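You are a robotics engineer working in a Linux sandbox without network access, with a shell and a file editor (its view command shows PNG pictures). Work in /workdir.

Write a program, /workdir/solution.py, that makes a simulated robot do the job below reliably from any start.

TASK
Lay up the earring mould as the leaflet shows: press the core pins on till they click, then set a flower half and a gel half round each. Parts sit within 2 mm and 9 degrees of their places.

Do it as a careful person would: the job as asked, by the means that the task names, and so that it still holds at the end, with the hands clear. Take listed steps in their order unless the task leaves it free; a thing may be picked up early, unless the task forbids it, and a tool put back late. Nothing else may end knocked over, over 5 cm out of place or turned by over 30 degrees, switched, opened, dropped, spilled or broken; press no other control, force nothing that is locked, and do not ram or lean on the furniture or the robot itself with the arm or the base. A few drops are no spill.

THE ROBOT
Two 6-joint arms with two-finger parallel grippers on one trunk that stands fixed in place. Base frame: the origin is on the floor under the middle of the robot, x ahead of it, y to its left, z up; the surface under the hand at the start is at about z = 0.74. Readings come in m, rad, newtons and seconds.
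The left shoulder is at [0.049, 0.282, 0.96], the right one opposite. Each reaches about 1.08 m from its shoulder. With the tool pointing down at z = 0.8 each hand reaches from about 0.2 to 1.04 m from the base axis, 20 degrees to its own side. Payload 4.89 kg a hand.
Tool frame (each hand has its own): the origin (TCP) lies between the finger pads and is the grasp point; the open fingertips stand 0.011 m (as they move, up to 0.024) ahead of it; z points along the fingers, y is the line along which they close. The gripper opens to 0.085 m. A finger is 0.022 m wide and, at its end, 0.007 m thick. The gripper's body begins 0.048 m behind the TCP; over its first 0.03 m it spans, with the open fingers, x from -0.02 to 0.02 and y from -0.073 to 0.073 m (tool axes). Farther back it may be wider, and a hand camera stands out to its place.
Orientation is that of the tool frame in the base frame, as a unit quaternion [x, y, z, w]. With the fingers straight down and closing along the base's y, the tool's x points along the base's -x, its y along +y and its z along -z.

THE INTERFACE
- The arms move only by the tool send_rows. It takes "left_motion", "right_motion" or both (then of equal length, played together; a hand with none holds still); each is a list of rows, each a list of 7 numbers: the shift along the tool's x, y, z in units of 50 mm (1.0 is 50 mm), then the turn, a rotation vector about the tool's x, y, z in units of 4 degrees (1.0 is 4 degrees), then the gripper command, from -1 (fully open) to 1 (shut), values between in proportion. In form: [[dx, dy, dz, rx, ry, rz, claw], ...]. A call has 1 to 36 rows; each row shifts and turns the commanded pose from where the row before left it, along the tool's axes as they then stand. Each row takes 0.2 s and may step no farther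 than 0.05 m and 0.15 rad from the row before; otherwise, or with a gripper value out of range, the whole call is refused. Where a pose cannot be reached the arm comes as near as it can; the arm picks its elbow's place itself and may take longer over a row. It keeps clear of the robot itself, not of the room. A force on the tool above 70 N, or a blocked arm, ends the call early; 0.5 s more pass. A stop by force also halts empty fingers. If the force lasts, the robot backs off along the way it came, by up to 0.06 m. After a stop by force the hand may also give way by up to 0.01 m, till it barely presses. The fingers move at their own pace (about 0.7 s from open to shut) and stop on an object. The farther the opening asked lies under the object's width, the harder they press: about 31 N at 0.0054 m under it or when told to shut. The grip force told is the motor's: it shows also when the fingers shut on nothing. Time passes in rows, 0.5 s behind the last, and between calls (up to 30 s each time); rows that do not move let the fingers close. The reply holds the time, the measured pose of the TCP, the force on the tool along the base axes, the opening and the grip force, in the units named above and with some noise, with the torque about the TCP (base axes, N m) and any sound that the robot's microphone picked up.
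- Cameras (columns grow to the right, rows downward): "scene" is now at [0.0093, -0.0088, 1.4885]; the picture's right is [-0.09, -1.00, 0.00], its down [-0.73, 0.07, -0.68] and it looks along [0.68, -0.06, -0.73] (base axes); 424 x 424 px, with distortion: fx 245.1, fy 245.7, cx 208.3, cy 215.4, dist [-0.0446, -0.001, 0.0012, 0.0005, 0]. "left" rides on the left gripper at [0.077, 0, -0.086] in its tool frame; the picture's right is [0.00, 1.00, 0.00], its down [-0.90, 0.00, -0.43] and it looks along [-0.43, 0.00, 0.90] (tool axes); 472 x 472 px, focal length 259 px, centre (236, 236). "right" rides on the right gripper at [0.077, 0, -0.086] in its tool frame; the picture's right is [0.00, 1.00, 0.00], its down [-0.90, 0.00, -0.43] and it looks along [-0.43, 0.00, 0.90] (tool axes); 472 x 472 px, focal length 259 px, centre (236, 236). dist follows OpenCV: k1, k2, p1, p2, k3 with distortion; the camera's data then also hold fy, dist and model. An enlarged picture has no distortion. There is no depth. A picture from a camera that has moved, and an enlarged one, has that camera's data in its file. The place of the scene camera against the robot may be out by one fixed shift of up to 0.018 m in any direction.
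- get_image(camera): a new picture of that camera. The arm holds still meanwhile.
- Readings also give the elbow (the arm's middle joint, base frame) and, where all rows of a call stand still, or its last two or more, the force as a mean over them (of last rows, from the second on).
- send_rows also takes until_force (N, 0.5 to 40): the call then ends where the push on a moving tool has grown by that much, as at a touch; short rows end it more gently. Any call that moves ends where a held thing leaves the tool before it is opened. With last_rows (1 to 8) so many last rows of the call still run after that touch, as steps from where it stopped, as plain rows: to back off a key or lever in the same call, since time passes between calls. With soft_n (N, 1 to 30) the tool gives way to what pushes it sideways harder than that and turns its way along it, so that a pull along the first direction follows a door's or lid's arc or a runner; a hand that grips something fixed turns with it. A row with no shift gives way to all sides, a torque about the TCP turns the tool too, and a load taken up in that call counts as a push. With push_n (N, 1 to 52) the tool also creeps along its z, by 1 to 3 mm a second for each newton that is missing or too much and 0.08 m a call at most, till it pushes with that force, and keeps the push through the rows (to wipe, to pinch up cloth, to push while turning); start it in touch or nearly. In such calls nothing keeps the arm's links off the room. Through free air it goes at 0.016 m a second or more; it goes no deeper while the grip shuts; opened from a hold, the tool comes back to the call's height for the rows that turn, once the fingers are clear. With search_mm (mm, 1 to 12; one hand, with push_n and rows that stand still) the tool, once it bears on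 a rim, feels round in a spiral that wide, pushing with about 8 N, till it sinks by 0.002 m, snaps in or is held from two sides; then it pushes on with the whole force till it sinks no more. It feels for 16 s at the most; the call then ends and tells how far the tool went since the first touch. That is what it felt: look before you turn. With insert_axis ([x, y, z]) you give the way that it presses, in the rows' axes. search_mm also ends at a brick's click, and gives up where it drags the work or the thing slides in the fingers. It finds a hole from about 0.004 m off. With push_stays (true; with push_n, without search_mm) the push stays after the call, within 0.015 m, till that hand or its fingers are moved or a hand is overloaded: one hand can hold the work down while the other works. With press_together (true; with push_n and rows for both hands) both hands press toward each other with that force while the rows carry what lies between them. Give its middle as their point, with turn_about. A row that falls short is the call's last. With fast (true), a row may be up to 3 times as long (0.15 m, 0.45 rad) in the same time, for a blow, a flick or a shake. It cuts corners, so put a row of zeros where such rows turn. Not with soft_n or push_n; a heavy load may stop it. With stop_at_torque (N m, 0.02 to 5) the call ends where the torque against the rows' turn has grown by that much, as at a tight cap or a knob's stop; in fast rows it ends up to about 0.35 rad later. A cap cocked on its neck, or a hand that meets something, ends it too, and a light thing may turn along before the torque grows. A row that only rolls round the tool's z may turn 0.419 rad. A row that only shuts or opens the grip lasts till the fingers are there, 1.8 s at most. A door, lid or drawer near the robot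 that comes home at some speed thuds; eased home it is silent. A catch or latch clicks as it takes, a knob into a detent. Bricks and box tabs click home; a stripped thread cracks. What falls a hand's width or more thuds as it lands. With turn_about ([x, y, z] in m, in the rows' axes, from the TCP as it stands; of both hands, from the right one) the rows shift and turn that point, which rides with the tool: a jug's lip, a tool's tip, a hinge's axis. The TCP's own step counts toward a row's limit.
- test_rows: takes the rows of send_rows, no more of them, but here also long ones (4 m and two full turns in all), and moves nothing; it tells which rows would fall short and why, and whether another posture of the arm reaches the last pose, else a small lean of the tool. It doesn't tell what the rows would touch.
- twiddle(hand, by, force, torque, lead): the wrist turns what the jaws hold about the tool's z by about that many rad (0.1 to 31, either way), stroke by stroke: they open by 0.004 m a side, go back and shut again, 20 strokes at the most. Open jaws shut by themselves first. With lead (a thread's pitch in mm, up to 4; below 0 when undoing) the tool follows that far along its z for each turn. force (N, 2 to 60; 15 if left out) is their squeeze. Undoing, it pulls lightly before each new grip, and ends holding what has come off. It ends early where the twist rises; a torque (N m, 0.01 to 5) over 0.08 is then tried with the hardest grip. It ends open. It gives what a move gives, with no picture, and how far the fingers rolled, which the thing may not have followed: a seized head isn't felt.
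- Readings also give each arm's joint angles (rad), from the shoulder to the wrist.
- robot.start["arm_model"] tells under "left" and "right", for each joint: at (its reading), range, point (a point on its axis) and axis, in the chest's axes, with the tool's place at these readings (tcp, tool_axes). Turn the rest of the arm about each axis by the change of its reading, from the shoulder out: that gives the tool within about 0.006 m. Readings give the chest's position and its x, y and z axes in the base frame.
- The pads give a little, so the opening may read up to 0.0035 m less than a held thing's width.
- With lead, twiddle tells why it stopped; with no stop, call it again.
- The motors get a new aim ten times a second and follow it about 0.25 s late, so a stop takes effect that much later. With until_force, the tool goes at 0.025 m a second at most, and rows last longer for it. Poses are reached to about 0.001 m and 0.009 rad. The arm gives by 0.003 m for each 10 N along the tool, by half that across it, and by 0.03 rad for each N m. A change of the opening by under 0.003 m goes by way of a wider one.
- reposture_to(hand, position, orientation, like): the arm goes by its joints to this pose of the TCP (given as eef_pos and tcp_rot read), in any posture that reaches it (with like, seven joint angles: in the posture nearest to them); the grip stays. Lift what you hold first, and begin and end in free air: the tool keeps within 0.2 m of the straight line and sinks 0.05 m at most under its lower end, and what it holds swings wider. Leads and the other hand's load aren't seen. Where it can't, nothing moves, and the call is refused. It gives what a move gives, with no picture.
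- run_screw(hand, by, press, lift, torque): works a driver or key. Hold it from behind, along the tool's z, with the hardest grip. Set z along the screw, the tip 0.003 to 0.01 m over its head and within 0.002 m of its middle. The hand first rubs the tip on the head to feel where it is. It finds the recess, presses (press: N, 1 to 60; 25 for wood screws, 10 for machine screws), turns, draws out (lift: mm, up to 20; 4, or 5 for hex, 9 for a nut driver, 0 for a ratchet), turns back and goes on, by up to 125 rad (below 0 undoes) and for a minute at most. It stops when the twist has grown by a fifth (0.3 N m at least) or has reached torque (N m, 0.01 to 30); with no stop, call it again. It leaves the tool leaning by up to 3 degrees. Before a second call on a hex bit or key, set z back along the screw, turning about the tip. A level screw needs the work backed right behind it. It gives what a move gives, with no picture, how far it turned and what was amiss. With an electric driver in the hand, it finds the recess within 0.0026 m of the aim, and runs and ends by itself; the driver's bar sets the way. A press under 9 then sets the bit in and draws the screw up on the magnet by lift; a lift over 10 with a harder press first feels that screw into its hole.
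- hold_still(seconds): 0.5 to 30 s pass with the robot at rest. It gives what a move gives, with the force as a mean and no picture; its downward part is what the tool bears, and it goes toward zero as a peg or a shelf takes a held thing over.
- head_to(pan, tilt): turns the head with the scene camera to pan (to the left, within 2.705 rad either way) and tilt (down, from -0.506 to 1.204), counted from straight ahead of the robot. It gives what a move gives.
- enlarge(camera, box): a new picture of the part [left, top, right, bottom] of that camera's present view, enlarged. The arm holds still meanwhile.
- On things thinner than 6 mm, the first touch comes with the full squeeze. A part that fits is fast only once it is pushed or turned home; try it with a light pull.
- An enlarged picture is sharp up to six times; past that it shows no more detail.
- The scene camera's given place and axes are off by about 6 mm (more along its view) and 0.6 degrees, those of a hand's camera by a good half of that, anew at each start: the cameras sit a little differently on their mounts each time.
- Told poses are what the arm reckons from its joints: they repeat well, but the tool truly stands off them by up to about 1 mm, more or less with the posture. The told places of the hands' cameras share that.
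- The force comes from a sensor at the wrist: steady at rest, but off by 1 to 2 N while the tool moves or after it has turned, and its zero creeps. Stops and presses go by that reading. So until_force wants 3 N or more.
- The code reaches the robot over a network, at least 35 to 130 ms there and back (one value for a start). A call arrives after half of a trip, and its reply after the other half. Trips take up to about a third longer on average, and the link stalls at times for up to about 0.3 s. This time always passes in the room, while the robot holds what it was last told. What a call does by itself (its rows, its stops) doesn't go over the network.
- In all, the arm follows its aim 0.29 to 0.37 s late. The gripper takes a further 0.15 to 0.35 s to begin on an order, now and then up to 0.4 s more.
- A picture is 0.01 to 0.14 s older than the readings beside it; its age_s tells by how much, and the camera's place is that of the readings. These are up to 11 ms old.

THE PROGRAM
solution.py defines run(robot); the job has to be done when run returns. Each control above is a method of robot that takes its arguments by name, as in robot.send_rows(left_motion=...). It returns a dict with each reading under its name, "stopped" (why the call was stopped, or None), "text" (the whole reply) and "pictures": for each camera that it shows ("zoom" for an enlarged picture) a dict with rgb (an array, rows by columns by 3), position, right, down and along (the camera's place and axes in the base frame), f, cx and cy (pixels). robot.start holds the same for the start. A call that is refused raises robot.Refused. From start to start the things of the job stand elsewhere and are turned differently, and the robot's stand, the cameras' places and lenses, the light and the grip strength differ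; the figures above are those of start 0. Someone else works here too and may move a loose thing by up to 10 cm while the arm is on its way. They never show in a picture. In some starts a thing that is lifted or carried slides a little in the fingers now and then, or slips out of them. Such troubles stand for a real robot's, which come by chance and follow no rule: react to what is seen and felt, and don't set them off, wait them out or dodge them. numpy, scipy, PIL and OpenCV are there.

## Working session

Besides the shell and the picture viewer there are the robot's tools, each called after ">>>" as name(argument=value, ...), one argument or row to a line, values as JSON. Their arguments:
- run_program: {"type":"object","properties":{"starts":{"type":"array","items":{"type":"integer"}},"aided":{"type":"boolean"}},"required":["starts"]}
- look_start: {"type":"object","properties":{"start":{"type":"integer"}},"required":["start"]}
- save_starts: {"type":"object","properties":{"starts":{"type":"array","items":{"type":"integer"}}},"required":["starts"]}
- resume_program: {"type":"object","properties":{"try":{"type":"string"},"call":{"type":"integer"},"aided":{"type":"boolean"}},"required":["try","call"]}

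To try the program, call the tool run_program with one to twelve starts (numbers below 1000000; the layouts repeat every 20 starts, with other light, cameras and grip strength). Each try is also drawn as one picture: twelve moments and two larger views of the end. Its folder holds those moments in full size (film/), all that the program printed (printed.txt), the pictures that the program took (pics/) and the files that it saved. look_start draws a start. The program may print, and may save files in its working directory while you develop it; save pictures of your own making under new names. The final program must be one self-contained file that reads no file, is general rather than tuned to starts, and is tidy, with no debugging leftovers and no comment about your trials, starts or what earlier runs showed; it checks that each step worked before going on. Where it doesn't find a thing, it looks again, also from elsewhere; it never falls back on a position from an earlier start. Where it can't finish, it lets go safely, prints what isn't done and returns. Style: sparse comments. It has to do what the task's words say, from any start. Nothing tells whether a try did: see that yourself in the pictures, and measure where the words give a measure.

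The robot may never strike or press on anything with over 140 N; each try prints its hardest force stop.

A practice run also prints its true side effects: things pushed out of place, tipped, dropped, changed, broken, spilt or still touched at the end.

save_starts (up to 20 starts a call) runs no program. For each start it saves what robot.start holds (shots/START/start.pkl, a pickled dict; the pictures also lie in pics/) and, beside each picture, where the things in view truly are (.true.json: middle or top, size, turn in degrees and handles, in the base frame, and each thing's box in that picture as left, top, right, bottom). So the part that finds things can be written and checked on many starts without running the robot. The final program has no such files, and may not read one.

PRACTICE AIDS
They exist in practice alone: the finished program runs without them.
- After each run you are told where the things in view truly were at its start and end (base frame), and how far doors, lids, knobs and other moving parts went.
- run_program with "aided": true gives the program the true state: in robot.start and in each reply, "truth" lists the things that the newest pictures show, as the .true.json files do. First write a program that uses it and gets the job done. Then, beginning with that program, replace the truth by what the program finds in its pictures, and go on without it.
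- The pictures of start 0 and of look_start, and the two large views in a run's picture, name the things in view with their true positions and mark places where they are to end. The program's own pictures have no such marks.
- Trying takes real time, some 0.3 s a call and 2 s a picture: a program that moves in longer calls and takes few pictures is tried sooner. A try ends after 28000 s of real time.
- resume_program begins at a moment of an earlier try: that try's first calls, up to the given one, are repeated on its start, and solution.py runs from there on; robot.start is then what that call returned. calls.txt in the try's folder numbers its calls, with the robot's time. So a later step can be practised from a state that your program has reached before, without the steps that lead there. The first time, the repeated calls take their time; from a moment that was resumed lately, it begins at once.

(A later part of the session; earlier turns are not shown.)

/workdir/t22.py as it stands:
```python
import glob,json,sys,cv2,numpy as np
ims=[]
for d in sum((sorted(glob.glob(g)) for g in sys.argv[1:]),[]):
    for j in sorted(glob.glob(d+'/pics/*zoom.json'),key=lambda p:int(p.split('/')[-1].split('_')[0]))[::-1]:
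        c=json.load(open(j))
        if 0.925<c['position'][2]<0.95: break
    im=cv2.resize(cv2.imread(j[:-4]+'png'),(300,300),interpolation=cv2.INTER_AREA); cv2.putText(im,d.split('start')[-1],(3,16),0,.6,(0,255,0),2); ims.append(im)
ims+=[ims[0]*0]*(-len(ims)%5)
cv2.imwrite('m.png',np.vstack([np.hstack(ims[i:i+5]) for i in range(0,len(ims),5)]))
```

>>> run_program(
  starts=[6012,6132,6252,6301,6404,6507,6608,6710,6813,6916,7018,7114],
)

```text
start 6012: the program ran to its end; ended at 779 s after 527 calls; force stops 0; side effects: none; picture: runs/043_start6012/film.png
truly, at the start (base frame, m): flower half middle [0.545, 0.08, 0.763], turned -90.0 degrees; beige gel half middle [0.613, -0.272, 0.763], turned -90.0 degrees; flower half middle [0.545, 0.01, 0.763], turned -90.0 degrees; beige gel half middle [0.613, -0.342, 0.763], turned -90.0 degrees; flower half middle [0.613, 0.08, 0.763], turned -90.0 degrees; pink gel half middle [0.681, -0.272, 0.763], turned -90.0 degrees; flower half middle [0.613, 0.01, 0.763], turned -90.0 degrees; pink gel half middle [0.681, -0.342, 0.763], turned -90.0 degrees; flower half middle [0.681, 0.08, 0.763], turned -90.0 degrees; green gel half middle [0.545, -0.272, 0.763], turned -90.0 degrees; flower half middle [0.681, 0.01, 0.763], turned -90.0 degrees; green gel half middle [0.545, -0.342, 0.763], turned -90.0 degrees; core pin middle [0.778, -0.044, 0.763], turned 134.0 degrees; core pin middle [0.64, -0.437, 0.763], turned -62.0 degrees; core pin middle [0.554, 0.263, 0.751], turned 0.0 degrees; core pin middle [0.498, -0.441, 0.763], turned -58.0 degrees
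truly, at the end (base frame, m): flower half middle [0.558, -0.106, 0.762], turned -92.0 degrees; beige gel half middle [0.559, -0.088, 0.762], turned -92.0 degrees; flower half middle [0.61, -0.143, 0.762], turned 91.0 degrees; beige gel half middle [0.558, -0.161, 0.762], turned 90.0 degrees; flower half middle [0.611, -0.107, 0.762], turned -89.0 degrees; pink gel half middle [0.61, -0.089, 0.762], turned -89.0 degrees; flower half middle [0.662, -0.144, 0.762], turned 89.0 degrees; pink gel half middle [0.61, -0.161, 0.762], turned 91.0 degrees; flower half middle [0.662, -0.107, 0.762], turned -91.0 degrees; green gel half middle [0.663, -0.09, 0.762], turned -91.0 degrees; flower half middle [0.557, -0.143, 0.762], turned 90.0 degrees; green gel half middle [0.661, -0.162, 0.762], turned 88.0 degrees; core pin middle [0.662, -0.154, 0.771], turned 132.0 degrees; core pin middle [0.558, -0.153, 0.771], turned -61.0 degrees; core pin middle [0.558, -0.096, 0.771], turned -90.0 degrees; core pin middle [0.61, -0.097, 0.771], turned -58.0 degrees
Trying again: the flower part slipped out of the fingers.
The mould is laid up.

start 6132: the program ran to its end; ended at 696 s after 507 calls; force stops 0; side effects: none; picture: runs/043_start6132/film.png
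truly, at the start (base frame, m): flower half middle [0.545, 0.08, 0.763], turned -90.0 degrees; beige gel half middle [0.613, -0.272, 0.763], turned -90.0 degrees; flower half middle [0.545, 0.01, 0.763], turned -90.0 degrees; beige gel half middle [0.613, -0.342, 0.763], turned -90.0 degrees; flower half middle [0.613, 0.08, 0.763], turned -90.0 degrees; pink gel half middle [0.681, -0.272, 0.763], turned -90.0 degrees; flower half middle [0.613, 0.01, 0.763], turned -90.0 degrees; pink gel half middle [0.681, -0.342, 0.763], turned -90.0 degrees; flower half middle [0.681, 0.08, 0.763], turned -90.0 degrees; green gel half middle [0.545, -0.272, 0.763], turned -90.0 degrees; flower half middle [0.681, 0.01, 0.763], turned -90.0 degrees; green gel half middle [0.545, -0.342, 0.763], turned -90.0 degrees; core pin middle [0.778, -0.044, 0.763], turned 134.0 degrees; core pin middle [0.64, -0.437, 0.763], turned -62.0 degrees; core pin middle [0.554, 0.263, 0.751], turned 0.0 degrees; core pin middle [0.498, -0.441, 0.763], turned -58.0 degrees
truly, at the end (base frame, m): flower half middle [0.558, -0.107, 0.762], turned -90.0 degrees; beige gel half middle [0.558, -0.089, 0.762], turned -90.0 degrees; flower half middle [0.558, -0.144, 0.762], turned 89.0 degrees; beige gel half middle [0.557, -0.162, 0.762], turned 89.0 degrees; flower half middle [0.61, -0.107, 0.762], turned -89.0 degrees; pink gel half middle [0.61, -0.089, 0.762], turned -89.0 degrees; flower half middle [0.61, -0.144, 0.762], turned 89.0 degrees; pink gel half middle [0.61, -0.161, 0.762], turned 89.0 degrees; flower half middle [0.662, -0.107, 0.762], turned -90.0 degrees; green gel half middle [0.662, -0.089, 0.762], turned -90.0 degrees; flower half middle [0.662, -0.144, 0.762], turned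 88.0 degrees; green gel half middle [0.661, -0.162, 0.762], turned 88.0 degrees; core pin middle [0.662, -0.154, 0.771], turned 133.0 degrees; core pin middle [0.558, -0.154, 0.771], turned -60.0 degrees; core pin middle [0.558, -0.097, 0.771], turned -91.0 degrees; core pin middle [0.61, -0.097, 0.771], turned -57.0 degrees
Trying again: the fingers did not close on the pink part.
The mould is laid up.

start 6252: the program ran to its end; ended at 723 s after 515 calls; force stops 0; side effects: none; picture: runs/043_start6252/film.png
truly, at the start (base frame, m): flower half middle [0.545, 0.08, 0.763], turned -90.0 degrees; beige gel half middle [0.613, -0.272, 0.763], turned -90.0 degrees; flower half middle [0.545, 0.01, 0.763], turned -90.0 degrees; beige gel half middle [0.613, -0.342, 0.763], turned -90.0 degrees; flower half middle [0.613, 0.08, 0.763], turned -90.0 degrees; pink gel half middle [0.681, -0.272, 0.763], turned -90.0 degrees; flower half middle [0.613, 0.01, 0.763], turned -90.0 degrees; pink gel half middle [0.681, -0.342, 0.763], turned -90.0 degrees; flower half middle [0.681, 0.08, 0.763], turned -90.0 degrees; green gel half middle [0.545, -0.272, 0.763], turned -90.0 degrees; flower half middle [0.681, 0.01, 0.763], turned -90.0 degrees; green gel half middle [0.545, -0.342, 0.763], turned -90.0 degrees; core pin middle [0.778, -0.044, 0.763], turned 134.0 degrees; core pin middle [0.64, -0.437, 0.763], turned -62.0 degrees; core pin middle [0.554, 0.263, 0.751], turned 0.0 degrees; core pin middle [0.498, -0.441, 0.763], turned -58.0 degrees
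truly, at the end (base frame, m): flower half middle [0.558, -0.106, 0.762], turned -88.0 degrees; beige gel half middle [0.558, -0.088, 0.762], turned -88.0 degrees; flower half middle [0.557, -0.143, 0.762], turned 92.0 degrees; beige gel half middle [0.558, -0.16, 0.762], turned 92.0 degrees; flower half middle [0.61, -0.106, 0.762], turned -88.0 degrees; pink gel half middle [0.609, -0.088, 0.762], turned -88.0 degrees; flower half middle [0.61, -0.143, 0.762], turned 90.0 degrees; pink gel half middle [0.61, -0.16, 0.762], turned 89.0 degrees; flower half middle [0.662, -0.106, 0.762], turned -88.0 degrees; green gel half middle [0.662, -0.088, 0.762], turned -89.0 degrees; flower half middle [0.662, -0.143, 0.762], turned 91.0 degrees; green gel half middle [0.662, -0.16, 0.762], turned 92.0 degrees; core pin middle [0.662, -0.153, 0.771], turned 133.0 degrees; core pin middle [0.558, -0.153, 0.771], turned -61.0 degrees; core pin middle [0.558, -0.096, 0.771], turned -90.0 degrees; core pin middle [0.61, -0.096, 0.771], turned -57.0 degrees
Trying again: the flower part slipped out of the fingers.
The mould is laid up.

start 6301: the program ran to its end; ended at 723 s after 509 calls; force stops 0; side effects: none; picture: runs/043_start6301/film.png
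truly, at the start (base frame, m): flower half middle [0.645, 0.13, 0.763], turned -90.0 degrees; beige gel half middle [0.713, -0.222, 0.763], turned -90.0 degrees; flower half middle [0.645, 0.06, 0.763], turned -90.0 degrees; beige gel half middle [0.713, -0.292, 0.763], turned -90.0 degrees; flower half middle [0.713, 0.13, 0.763], turned -90.0 degrees; pink gel half middle [0.781, -0.222, 0.763], turned -90.0 degrees; flower half middle [0.713, 0.06, 0.763], turned -90.0 degrees; pink gel half middle [0.781, -0.292, 0.763], turned -90.0 degrees; flower half middle [0.781, 0.13, 0.763], turned -90.0 degrees; green gel half middle [0.645, -0.222, 0.763], turned -90.0 degrees; flower half middle [0.781, 0.06, 0.763], turned -90.0 degrees; green gel half middle [0.645, -0.292, 0.763], turned -90.0 degrees; core pin middle [0.864, 0.049, 0.763], turned -80.0 degrees; core pin middle [0.605, -0.406, 0.763], turned -59.0 degrees; core pin middle [0.587, 0.076, 0.751], turned 75.0 degrees; core pin middle [0.734, -0.263, 0.763], turned -86.0 degrees
truly, at the end (base frame, m): flower half middle [0.658, -0.057, 0.762], turned -90.0 degrees; beige gel half middle [0.658, -0.04, 0.762], turned -90.0 degrees; flower half middle [0.762, -0.094, 0.762], turned 90.0 degrees; beige gel half middle [0.657, -0.112, 0.762], turned 87.0 degrees; flower half middle [0.709, -0.057, 0.762], turned -92.0 degrees; pink gel half middle [0.71, -0.039, 0.762], turned -91.0 degrees; flower half middle [0.658, -0.094, 0.762], turned 88.0 degrees; pink gel half middle [0.71, -0.112, 0.762], turned 89.0 degrees; flower half middle [0.762, -0.057, 0.762], turned -90.0 degrees; green gel half middle [0.762, -0.04, 0.762], turned -90.0 degrees; flower half middle [0.71, -0.094, 0.762], turned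 89.0 degrees; green gel half middle [0.762, -0.112, 0.762], turned 91.0 degrees; core pin middle [0.762, -0.047, 0.771], turned -80.0 degrees; core pin middle [0.658, -0.104, 0.771], turned -59.0 degrees; core pin middle [0.71, -0.047, 0.771], turned 124.0 degrees; core pin middle [0.762, -0.104, 0.771], turned -57.0 degrees
Trying again: the pink part slipped out of the fingers.
The mould is laid up.

start 6404: the program ran to its end; ended at 654 s after 479 calls; force stops 0; side effects: none; picture: runs/043_start6404/film.png
truly, at the start (base frame, m): flower half middle [0.495, 0.03, 0.763], turned -90.0 degrees; beige gel half middle [0.563, -0.322, 0.763], turned -90.0 degrees; flower half middle [0.495, -0.04, 0.763], turned -90.0 degrees; beige gel half middle [0.563, -0.392, 0.763], turned -90.0 degrees; flower half middle [0.563, 0.03, 0.763], turned -90.0 degrees; pink gel half middle [0.631, -0.322, 0.763], turned -90.0 degrees; flower half middle [0.563, -0.04, 0.763], turned -90.0 degrees; pink gel half middle [0.631, -0.392, 0.763], turned -90.0 degrees; flower half middle [0.631, 0.03, 0.763], turned -90.0 degrees; green gel half middle [0.495, -0.322, 0.763], turned -90.0 degrees; flower half middle [0.631, -0.04, 0.763], turned -90.0 degrees; green gel half middle [0.495, -0.392, 0.763], turned -90.0 degrees; core pin middle [0.712, 0.106, 0.763], turned -176.0 degrees; core pin middle [0.681, -0.35, 0.763], turned 144.0 degrees; core pin middle [0.669, 0.017, 0.763], turned -92.0 degrees; core pin middle [0.455, -0.39, 0.763], turned -132.0 degrees
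truly, at the end (base frame, m): flower half middle [0.507, -0.157, 0.762], turned -91.0 degrees; beige gel half middle [0.508, -0.139, 0.762], turned -92.0 degrees; flower half middle [0.508, -0.194, 0.762], turned 88.0 degrees; beige gel half middle [0.507, -0.211, 0.762], turned 88.0 degrees; flower half middle [0.559, -0.157, 0.762], turned -91.0 degrees; pink gel half middle [0.56, -0.139, 0.762], turned -92.0 degrees; flower half middle [0.56, -0.194, 0.762], turned 87.0 degrees; pink gel half middle [0.559, -0.211, 0.762], turned 87.0 degrees; flower half middle [0.611, -0.157, 0.762], turned -92.0 degrees; green gel half middle [0.612, -0.139, 0.762], turned -93.0 degrees; flower half middle [0.612, -0.194, 0.762], turned 90.0 degrees; green gel half middle [0.612, -0.211, 0.762], turned 90.0 degrees; core pin middle [0.612, -0.147, 0.771], turned -176.0 degrees; core pin middle [0.612, -0.204, 0.771], turned 144.0 degrees; core pin middle [0.56, -0.147, 0.771], turned -93.0 degrees; core pin middle [0.56, -0.204, 0.771], turned -130.0 degrees
The mould is laid up.

start 6507: the program ran to its end; ended at 696 s after 499 calls; force stops 0; side effects: none; picture: runs/043_start6507/film.png
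truly, at the start (base frame, m): flower half middle [0.595, -0.02, 0.763], turned -90.0 degrees; beige gel half middle [0.663, -0.372, 0.763], turned -90.0 degrees; flower half middle [0.595, -0.09, 0.763], turned -90.0 degrees; beige gel half middle [0.663, -0.442, 0.763], turned -90.0 degrees; flower half middle [0.663, -0.02, 0.763], turned -90.0 degrees; pink gel half middle [0.731, -0.372, 0.763], turned -90.0 degrees; flower half middle [0.663, -0.09, 0.763], turned -90.0 degrees; pink gel half middle [0.731, -0.442, 0.763], turned -90.0 degrees; flower half middle [0.731, -0.02, 0.763], turned -90.0 degrees; green gel half middle [0.595, -0.372, 0.763], turned -90.0 degrees; flower half middle [0.731, -0.09, 0.763], turned -90.0 degrees; green gel half middle [0.595, -0.442, 0.763], turned -90.0 degrees; core pin middle [0.751, 0.16, 0.751], turned 140.0 degrees; core pin middle [0.614, -0.399, 0.763], turned 94.0 degrees; core pin middle [0.768, -0.099, 0.763], turned 102.0 degrees; core pin middle [0.742, -0.547, 0.763], turned -75.0 degrees
truly, at the end (base frame, m): flower half middle [0.608, -0.207, 0.762], turned -90.0 degrees; beige gel half middle [0.608, -0.189, 0.762], turned -90.0 degrees; flower half middle [0.608, -0.244, 0.762], turned 89.0 degrees; beige gel half middle [0.608, -0.262, 0.762], turned 88.0 degrees; flower half middle [0.66, -0.207, 0.762], turned -89.0 degrees; pink gel half middle [0.66, -0.189, 0.762], turned -89.0 degrees; flower half middle [0.66, -0.243, 0.762], turned 89.0 degrees; pink gel half middle [0.66, -0.261, 0.762], turned 90.0 degrees; flower half middle [0.712, -0.207, 0.762], turned -90.0 degrees; green gel half middle [0.712, -0.189, 0.762], turned -89.0 degrees; flower half middle [0.712, -0.244, 0.762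], turned 90.0 degrees; green gel half middle [0.712, -0.261, 0.762], turned 89.0 degrees; core pin middle [0.608, -0.197, 0.771], turned 51.0 degrees; core pin middle [0.712, -0.197, 0.771], turned 154.0 degrees; core pin middle [0.66, -0.197, 0.771], turned 102.0 degrees; core pin middle [0.712, -0.254, 0.771], turned -76.0 degrees
The mould is laid up.

start 6608: the program ran to its end; ended at 637 s after 470 calls; force stops 0; side effects: none; picture: runs/043_start6608/film.png
truly, at the start (base frame, m): flower half middle [0.495, 0.03, 0.763], turned -90.0 degrees; beige gel half middle [0.563, -0.322, 0.763], turned -90.0 degrees; flower half middle [0.495, -0.04, 0.763], turned -90.0 degrees; beige gel half middle [0.563, -0.392, 0.763], turned -90.0 degrees; flower half middle [0.563, 0.03, 0.763], turned -90.0 degrees; pink gel half middle [0.631, -0.322, 0.763], turned -90.0 degrees; flower half middle [0.563, -0.04, 0.763], turned -90.0 degrees; pink gel half middle [0.631, -0.392, 0.763], turned -90.0 degrees; flower half middle [0.631, 0.03, 0.763], turned -90.0 degrees; green gel half middle [0.495, -0.322, 0.763], turned -90.0 degrees; flower half middle [0.631, -0.04, 0.763], turned -90.0 degrees; green gel half middle [0.495, -0.392, 0.763], turned -90.0 degrees; core pin middle [0.729, 0.078, 0.763], turned 129.0 degrees; core pin middle [0.615, -0.365, 0.763], turned -102.0 degrees; core pin middle [0.424, 0.108, 0.751], turned -159.0 degrees; core pin middle [0.398, -0.376, 0.751], turned 173.0 degrees
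truly, at the end (base frame, m): flower half middle [0.508, -0.157, 0.762], turned -90.0 degrees; beige gel half middle [0.508, -0.14, 0.762], turned -90.0 degrees; flower half middle [0.508, -0.194, 0.762], turned 89.0 degrees; beige gel half middle [0.508, -0.212, 0.762], turned 89.0 degrees; flower half middle [0.56, -0.157, 0.762], turned -89.0 degrees; pink gel half middle [0.56, -0.14, 0.762], turned -89.0 degrees; flower half middle [0.56, -0.194, 0.762], turned 89.0 degrees; pink gel half middle [0.56, -0.212, 0.762], turned 88.0 degrees; flower half middle [0.612, -0.157, 0.762], turned -90.0 degrees; green gel half middle [0.612, -0.14, 0.762], turned -90.0 degrees; flower half middle [0.612, -0.194, 0.762], turned 90.0 degrees; green gel half middle [0.612, -0.212, 0.762], turned 90.0 degrees; core pin middle [0.612, -0.147, 0.771], turned 128.0 degrees; core pin middle [0.612, -0.204, 0.771], turned -101.0 degrees; core pin middle [0.508, -0.147, 0.771], turned -159.0 degrees; core pin middle [0.56, -0.204, 0.771], turned 173.0 degrees
The mould is laid up.

start 6710: the program ran to its end; ended at 645 s after 476 calls; force stops 0; side effects: none; picture: runs/043_start6710/film.png
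truly, at the start (base frame, m): flower half middle [0.495, -0.02, 0.763], turned -90.0 degrees; beige gel half middle [0.563, -0.372, 0.763], turned -90.0 degrees; flower half middle [0.495, -0.09, 0.763], turned -90.0 degrees; beige gel half middle [0.563, -0.442, 0.763], turned -90.0 degrees; flower half middle [0.563, -0.02, 0.763], turned -90.0 degrees; pink gel half middle [0.631, -0.372, 0.763], turned -90.0 degrees; flower half middle [0.563, -0.09, 0.763], turned -90.0 degrees; pink gel half middle [0.631, -0.442, 0.763], turned -90.0 degrees; flower half middle [0.631, -0.02, 0.763], turned -90.0 degrees; green gel half middle [0.495, -0.372, 0.763], turned -90.0 degrees; flower half middle [0.631, -0.09, 0.763], turned -90.0 degrees; green gel half middle [0.495, -0.442, 0.763], turned -90.0 degrees; core pin middle [0.534, 0.019, 0.763], turned 55.0 degrees; core pin middle [0.7, -0.395, 0.763], turned 97.0 degrees; core pin middle [0.584, 0.034, 0.763], turned 16.0 degrees; core pin middle [0.646, -0.615, 0.751], turned -21.0 degrees
truly, at the end (base frame, m): flower half middle [0.508, -0.206, 0.762], turned -91.0 degrees; beige gel half middle [0.508, -0.188, 0.762], turned -91.0 degrees; flower half middle [0.508, -0.243, 0.762], turned 88.0 degrees; beige gel half middle [0.507, -0.26, 0.762], turned 88.0 degrees; flower half middle [0.559, -0.206, 0.762], turned -92.0 degrees; pink gel half middle [0.56, -0.188, 0.762], turned -91.0 degrees; flower half middle [0.56, -0.243, 0.762], turned 89.0 degrees; pink gel half middle [0.56, -0.26, 0.762], turned 89.0 degrees; flower half middle [0.612, -0.206, 0.762], turned -89.0 degrees; green gel half middle [0.612, -0.188, 0.762], turned -89.0 degrees; flower half middle [0.611, -0.243, 0.762], turned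 91.0 degrees; green gel half middle [0.612, -0.26, 0.762], turned 91.0 degrees; core pin middle [0.56, -0.196, 0.771], turned 55.0 degrees; core pin middle [0.508, -0.253, 0.771], turned 98.0 degrees; core pin middle [0.612, -0.196, 0.771], turned 16.0 degrees; core pin middle [0.612, -0.253, 0.771], turned 69.0 degrees
The mould is laid up.

start 6813: the program ran to its end; ended at 821 s after 590 calls; force stops 0; side effects: none; picture: runs/043_start6813/film.png
truly, at the start (base frame, m): flower half middle [0.595, 0.03, 0.763], turned -90.0 degrees; beige gel half middle [0.663, -0.322, 0.763], turned -90.0 degrees; flower half middle [0.595, -0.04, 0.763], turned -90.0 degrees; beige gel half middle [0.663, -0.392, 0.763], turned -90.0 degrees; flower half middle [0.663, 0.03, 0.763], turned -90.0 degrees; pink gel half middle [0.731, -0.322, 0.763], turned -90.0 degrees; flower half middle [0.663, -0.04, 0.763], turned -90.0 degrees; pink gel half middle [0.731, -0.392, 0.763], turned -90.0 degrees; flower half middle [0.731, 0.03, 0.763], turned -90.0 degrees; green gel half middle [0.595, -0.322, 0.763], turned -90.0 degrees; flower half middle [0.731, -0.04, 0.763], turned -90.0 degrees; green gel half middle [0.595, -0.392, 0.763], turned -90.0 degrees; core pin middle [0.629, 0.064, 0.763], turned 36.0 degrees; core pin middle [0.826, -0.391, 0.763], turned -106.0 degrees; core pin middle [0.804, -0.137, 0.763], turned -117.0 degrees; core pin middle [0.53, -0.422, 0.745], turned 90.0 degrees
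truly, at the end (base frame, m): flower half middle [0.608, -0.156, 0.762], turned -92.0 degrees; beige gel half middle [0.608, -0.138, 0.762], turned -91.0 degrees; flower half middle [0.608, -0.193, 0.762], turned 89.0 degrees; beige gel half middle [0.607, -0.211, 0.762], turned 87.0 degrees; flower half middle [0.66, -0.156, 0.762], turned -89.0 degrees; pink gel half middle [0.659, -0.138, 0.762], turned -88.0 degrees; flower half middle [0.659, -0.193, 0.762], turned 92.0 degrees; pink gel half middle [0.66, -0.21, 0.762], turned 91.0 degrees; flower half middle [0.712, -0.156, 0.762], turned -89.0 degrees; green gel half middle [0.711, -0.138, 0.762], turned -88.0 degrees; flower half middle [0.711, -0.193, 0.762], turned 90.0 degrees; green gel half middle [0.712, -0.21, 0.762], turned 90.0 degrees; core pin middle [0.608, -0.146, 0.771], turned 35.0 degrees; core pin middle [0.712, -0.203, 0.771], turned -106.0 degrees; core pin middle [0.712, -0.146, 0.771], turned -118.0 degrees; core pin middle [0.608, -0.203, 0.771], turned -12.0 degrees
The mould is laid up.

start 6916: the program ran to its end; ended at 881 s after 573 calls; force stops 0; side effects: none; picture: runs/043_start6916/film.png
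truly, at the start (base frame, m): flower half middle [0.595, 0.08, 0.763], turned -90.0 degrees; beige gel half middle [0.663, -0.272, 0.763], turned -90.0 degrees; flower half middle [0.595, 0.01, 0.763], turned -90.0 degrees; beige gel half middle [0.663, -0.342, 0.763], turned -90.0 degrees; flower half middle [0.663, 0.08, 0.763], turned -90.0 degrees; flower half middle [0.663, 0.01, 0.763], turned -90.0 degrees; pink gel half middle [0.731, -0.342, 0.763], turned -90.0 degrees; flower half middle [0.731, 0.08, 0.763], turned -90.0 degrees; green gel half middle [0.595, -0.272, 0.763], turned -90.0 degrees; flower half middle [0.731, 0.01, 0.763], turned -90.0 degrees; green gel half middle [0.595, -0.342, 0.763], turned -90.0 degrees; core pin middle [0.674, 0.181, 0.763], turned 78.0 degrees; core pin middle [0.777, -0.382, 0.763], turned -113.0 degrees; core pin middle [0.807, -0.06, 0.763], turned -144.0 degrees; core pin middle [0.763, 0.236, 0.751], turned 145.0 degrees; core pin middle [0.655, -0.241, 0.763], turned 117.0 degrees
truly, at the end (base frame, m): flower half middle [0.609, -0.107, 0.762], turned -89.0 degrees; beige gel half middle [0.608, -0.089, 0.762], turned -89.0 degrees; flower half middle [0.608, -0.144, 0.762], turned 88.0 degrees; beige gel half middle [0.608, -0.162, 0.762], turned 88.0 degrees; flower half middle [0.66, -0.107, 0.762], turned -92.0 degrees; pink gel half middle [0.661, -0.089, 0.762], turned -92.0 degrees; flower half middle [0.661, -0.144, 0.762], turned 89.0 degrees; pink gel half middle [0.66, -0.162, 0.762], turned 89.0 degrees; flower half middle [0.712, -0.107, 0.762], turned -90.0 degrees; green gel half middle [0.712, -0.089, 0.762], turned -90.0 degrees; flower half middle [0.713, -0.144, 0.762], turned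 89.0 degrees; green gel half middle [0.712, -0.161, 0.762], turned 89.0 degrees; core pin middle [0.66, -0.097, 0.771], turned 78.0 degrees; core pin middle [0.712, -0.154, 0.771], turned -113.0 degrees; core pin middle [0.66, -0.154, 0.771], turned -146.0 degrees; core pin middle [0.608, -0.154, 0.771], turned -94.0 degrees
Trying again: the flower part slipped out of the fingers.
The mould is laid up.

start 7018: the program ran to its end; ended at 660 s after 482 calls; force stops 0; side effects: none; picture: runs/043_start7018/film.png
truly, at the start (base frame, m): flower half middle [0.495, -0.02, 0.763], turned -90.0 degrees; beige gel half middle [0.563, -0.372, 0.763], turned -90.0 degrees; flower half middle [0.495, -0.09, 0.763], turned -90.0 degrees; beige gel half middle [0.563, -0.442, 0.763], turned -90.0 degrees; flower half middle [0.563, -0.02, 0.763], turned -90.0 degrees; pink gel half middle [0.631, -0.372, 0.763], turned -90.0 degrees; flower half middle [0.563, -0.09, 0.763], turned -90.0 degrees; pink gel half middle [0.631, -0.442, 0.763], turned -90.0 degrees; flower half middle [0.631, -0.02, 0.763], turned -90.0 degrees; green gel half middle [0.495, -0.372, 0.763], turned -90.0 degrees; flower half middle [0.631, -0.09, 0.763], turned -90.0 degrees; green gel half middle [0.495, -0.442, 0.763], turned -90.0 degrees; core pin middle [0.553, 0.142, 0.751], turned -86.0 degrees; core pin middle [0.657, -0.327, 0.763], turned -59.0 degrees; core pin middle [0.606, 0.119, 0.763], turned -84.0 degrees; core pin middle [0.425, -0.362, 0.751], turned -121.0 degrees
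truly, at the end (base frame, m): flower half middle [0.507, -0.207, 0.762], turned -90.0 degrees; beige gel half middle [0.508, -0.19, 0.762], turned -90.0 degrees; flower half middle [0.508, -0.244, 0.762], turned 90.0 degrees; beige gel half middle [0.508, -0.262, 0.762], turned 90.0 degrees; flower half middle [0.559, -0.207, 0.762], turned -91.0 degrees; pink gel half middle [0.56, -0.19, 0.762], turned -91.0 degrees; flower half middle [0.56, -0.244, 0.762], turned 89.0 degrees; pink gel half middle [0.559, -0.262, 0.762], turned 89.0 degrees; flower half middle [0.611, -0.207, 0.762], turned -89.0 degrees; green gel half middle [0.612, -0.189, 0.762], turned -90.0 degrees; flower half middle [0.612, -0.244, 0.762], turned 90.0 degrees; green gel half middle [0.611, -0.262, 0.762], turned 89.0 degrees; core pin middle [0.56, -0.197, 0.771], turned -162.0 degrees; core pin middle [0.612, -0.254, 0.771], turned -58.0 degrees; core pin middle [0.612, -0.197, 0.771], turned -84.0 degrees; core pin middle [0.56, -0.254, 0.771], turned -121.0 degrees
The mould is laid up.

start 7114: the program ran to its end; ended at 659 s after 477 calls; force stops 0; side effects: none; picture: runs/043_start7114/film.png
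truly, at the start (base frame, m): flower half middle [0.545, 0.13, 0.763], turned -90.0 degrees; beige gel half middle [0.613, -0.222, 0.763], turned -90.0 degrees; flower half middle [0.545, 0.06, 0.763], turned -90.0 degrees; beige gel half middle [0.613, -0.292, 0.763], turned -90.0 degrees; flower half middle [0.613, 0.13, 0.763], turned -90.0 degrees; pink gel half middle [0.681, -0.222, 0.763], turned -90.0 degrees; flower half middle [0.613, 0.06, 0.763], turned -90.0 degrees; pink gel half middle [0.681, -0.292, 0.763], turned -90.0 degrees; flower half middle [0.681, 0.13, 0.763], turned -90.0 degrees; green gel half middle [0.545, -0.222, 0.763], turned -90.0 degrees; flower half middle [0.681, 0.06, 0.763], turned -90.0 degrees; green gel half middle [0.545, -0.292, 0.763], turned -90.0 degrees; core pin middle [0.499, 0.256, 0.763], turned 150.0 degrees; core pin middle [0.647, -0.319, 0.763], turned 29.0 degrees; core pin middle [0.502, 0.094, 0.763], turned 123.0 degrees; core pin middle [0.721, -0.149, 0.763], turned -153.0 degrees
truly, at the end (base frame, m): flower half middle [0.557, -0.056, 0.762], turned -92.0 degrees; beige gel half middle [0.558, -0.038, 0.762], turned -92.0 degrees; flower half middle [0.558, -0.093, 0.762], turned 89.0 degrees; beige gel half middle [0.557, -0.111, 0.762], turned 88.0 degrees; flower half middle [0.609, -0.056, 0.762], turned -91.0 degrees; pink gel half middle [0.609, -0.038, 0.762], turned -90.0 degrees; flower half middle [0.61, -0.093, 0.762], turned 88.0 degrees; pink gel half middle [0.61, -0.11, 0.762], turned 88.0 degrees; flower half middle [0.662, -0.056, 0.762], turned -89.0 degrees; green gel half middle [0.661, -0.038, 0.762], turned -89.0 degrees; flower half middle [0.662, -0.093, 0.762], turned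 89.0 degrees; green gel half middle [0.661, -0.11, 0.762], turned 89.0 degrees; core pin middle [0.61, -0.046, 0.771], turned 149.0 degrees; core pin middle [0.662, -0.103, 0.771], turned 29.0 degrees; core pin middle [0.558, -0.103, 0.771], turned 123.0 degrees; core pin middle [0.61, -0.103, 0.771], turned -151.0 degrees
The mould is laid up.
```

```bash
cd /workdir && md5sum solution.py runs/043_start6012/solution.py && python t22.py 'runs/043*' && python - <<'E'
import glob,cv2,numpy as np
js=sorted(glob.glob('runs/043_start6132/pics/*.png'),key=lambda p:int(p.split('/')[-1].split('_')[0]))
ims=[]
for j in js[-24:]:
    im=cv2.resize(cv2.imread(j),(220,220),interpolation=cv2.INTER_AREA)
    cv2.putText(im,j.split('/')[-1][:-4],(3,14),0,.5,(0,255,0),2); ims.append(im)
cv2.imwrite('m2.png',np.vstack([np.hstack(ims[i:i+8]) for i in range(0,24,8)]))
E
OMP_NUM_THREADS=1 python t35.py runs/043_start6132 runs/043_start6012
```

```text
f6901e166f7c1b2164fcab9c9c1d5497  solution.py
f6901e166f7c1b2164fcab9c9c1d5497  runs/043_start6012/solution.py
runs/043_start6132 {'pin': 6, 'flower': 6, 'green': 2, 'pink': 2, 'beige': 2}
runs/043_start6012 {'pin': 6, 'flower': 6, 'green': 2, 'pink': 2, 'beige': 2}
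```

View /workdir/m.png

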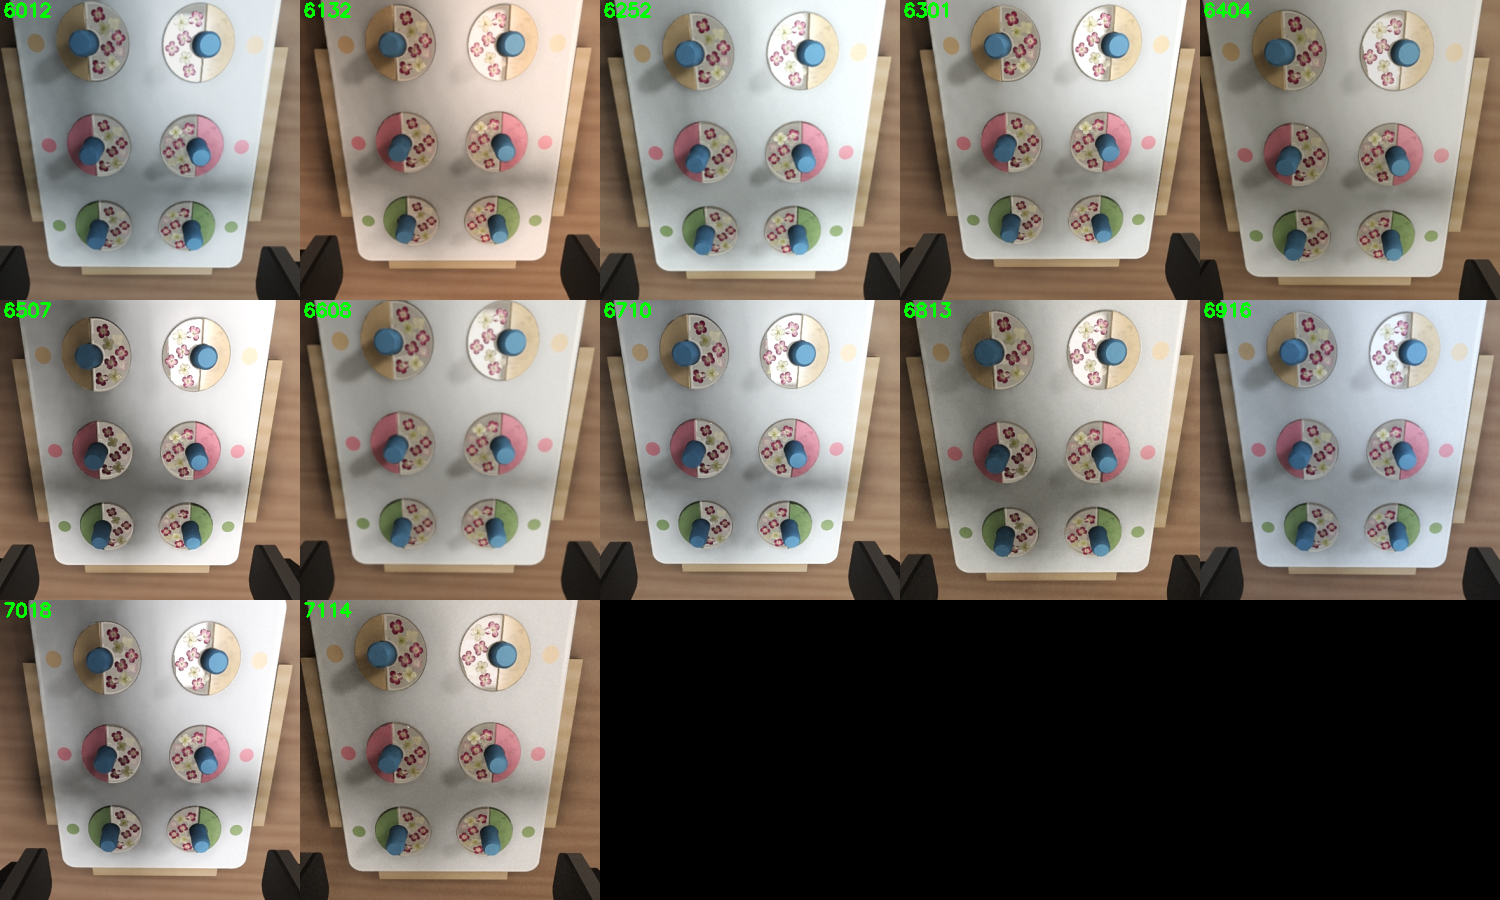

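View /workdir/m2.png

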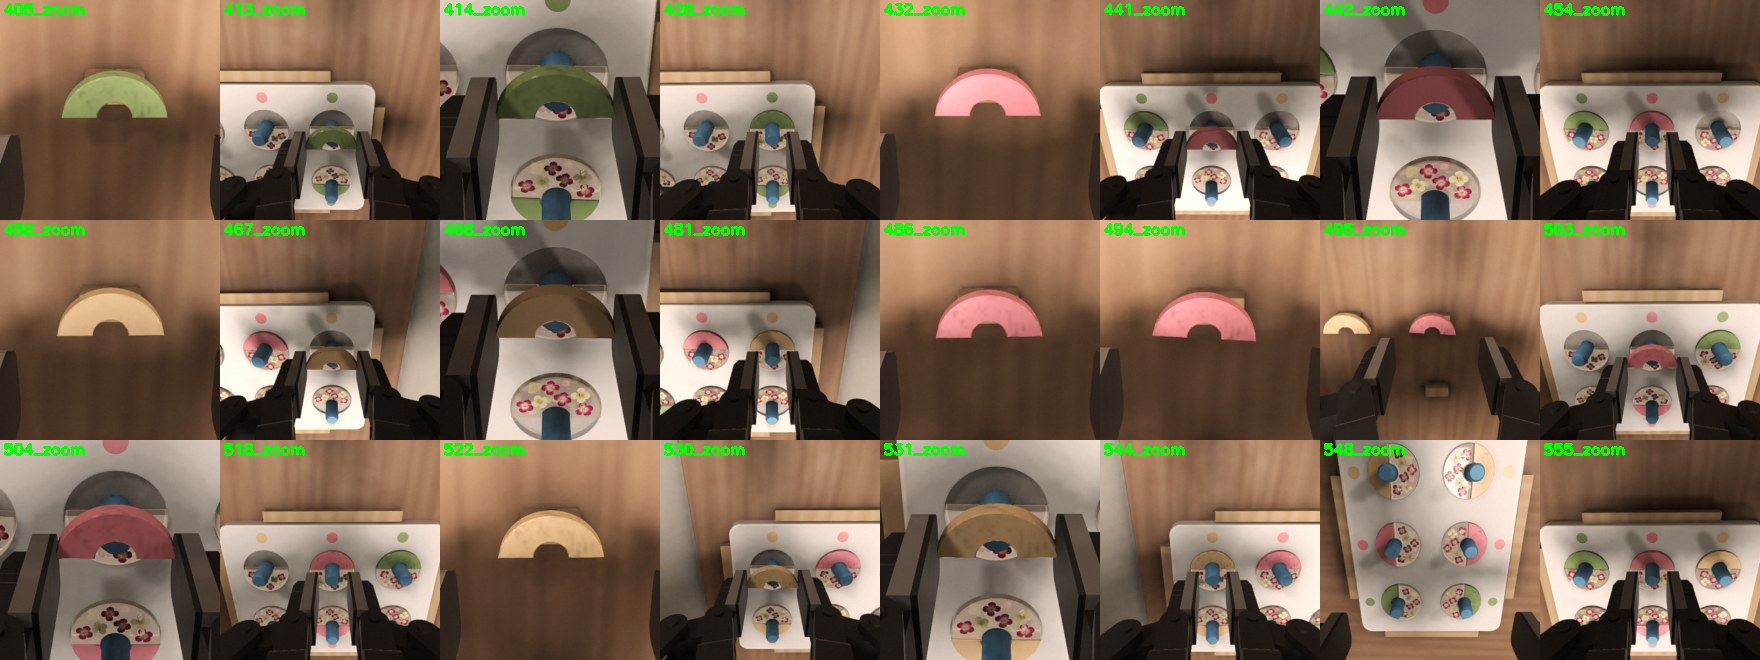

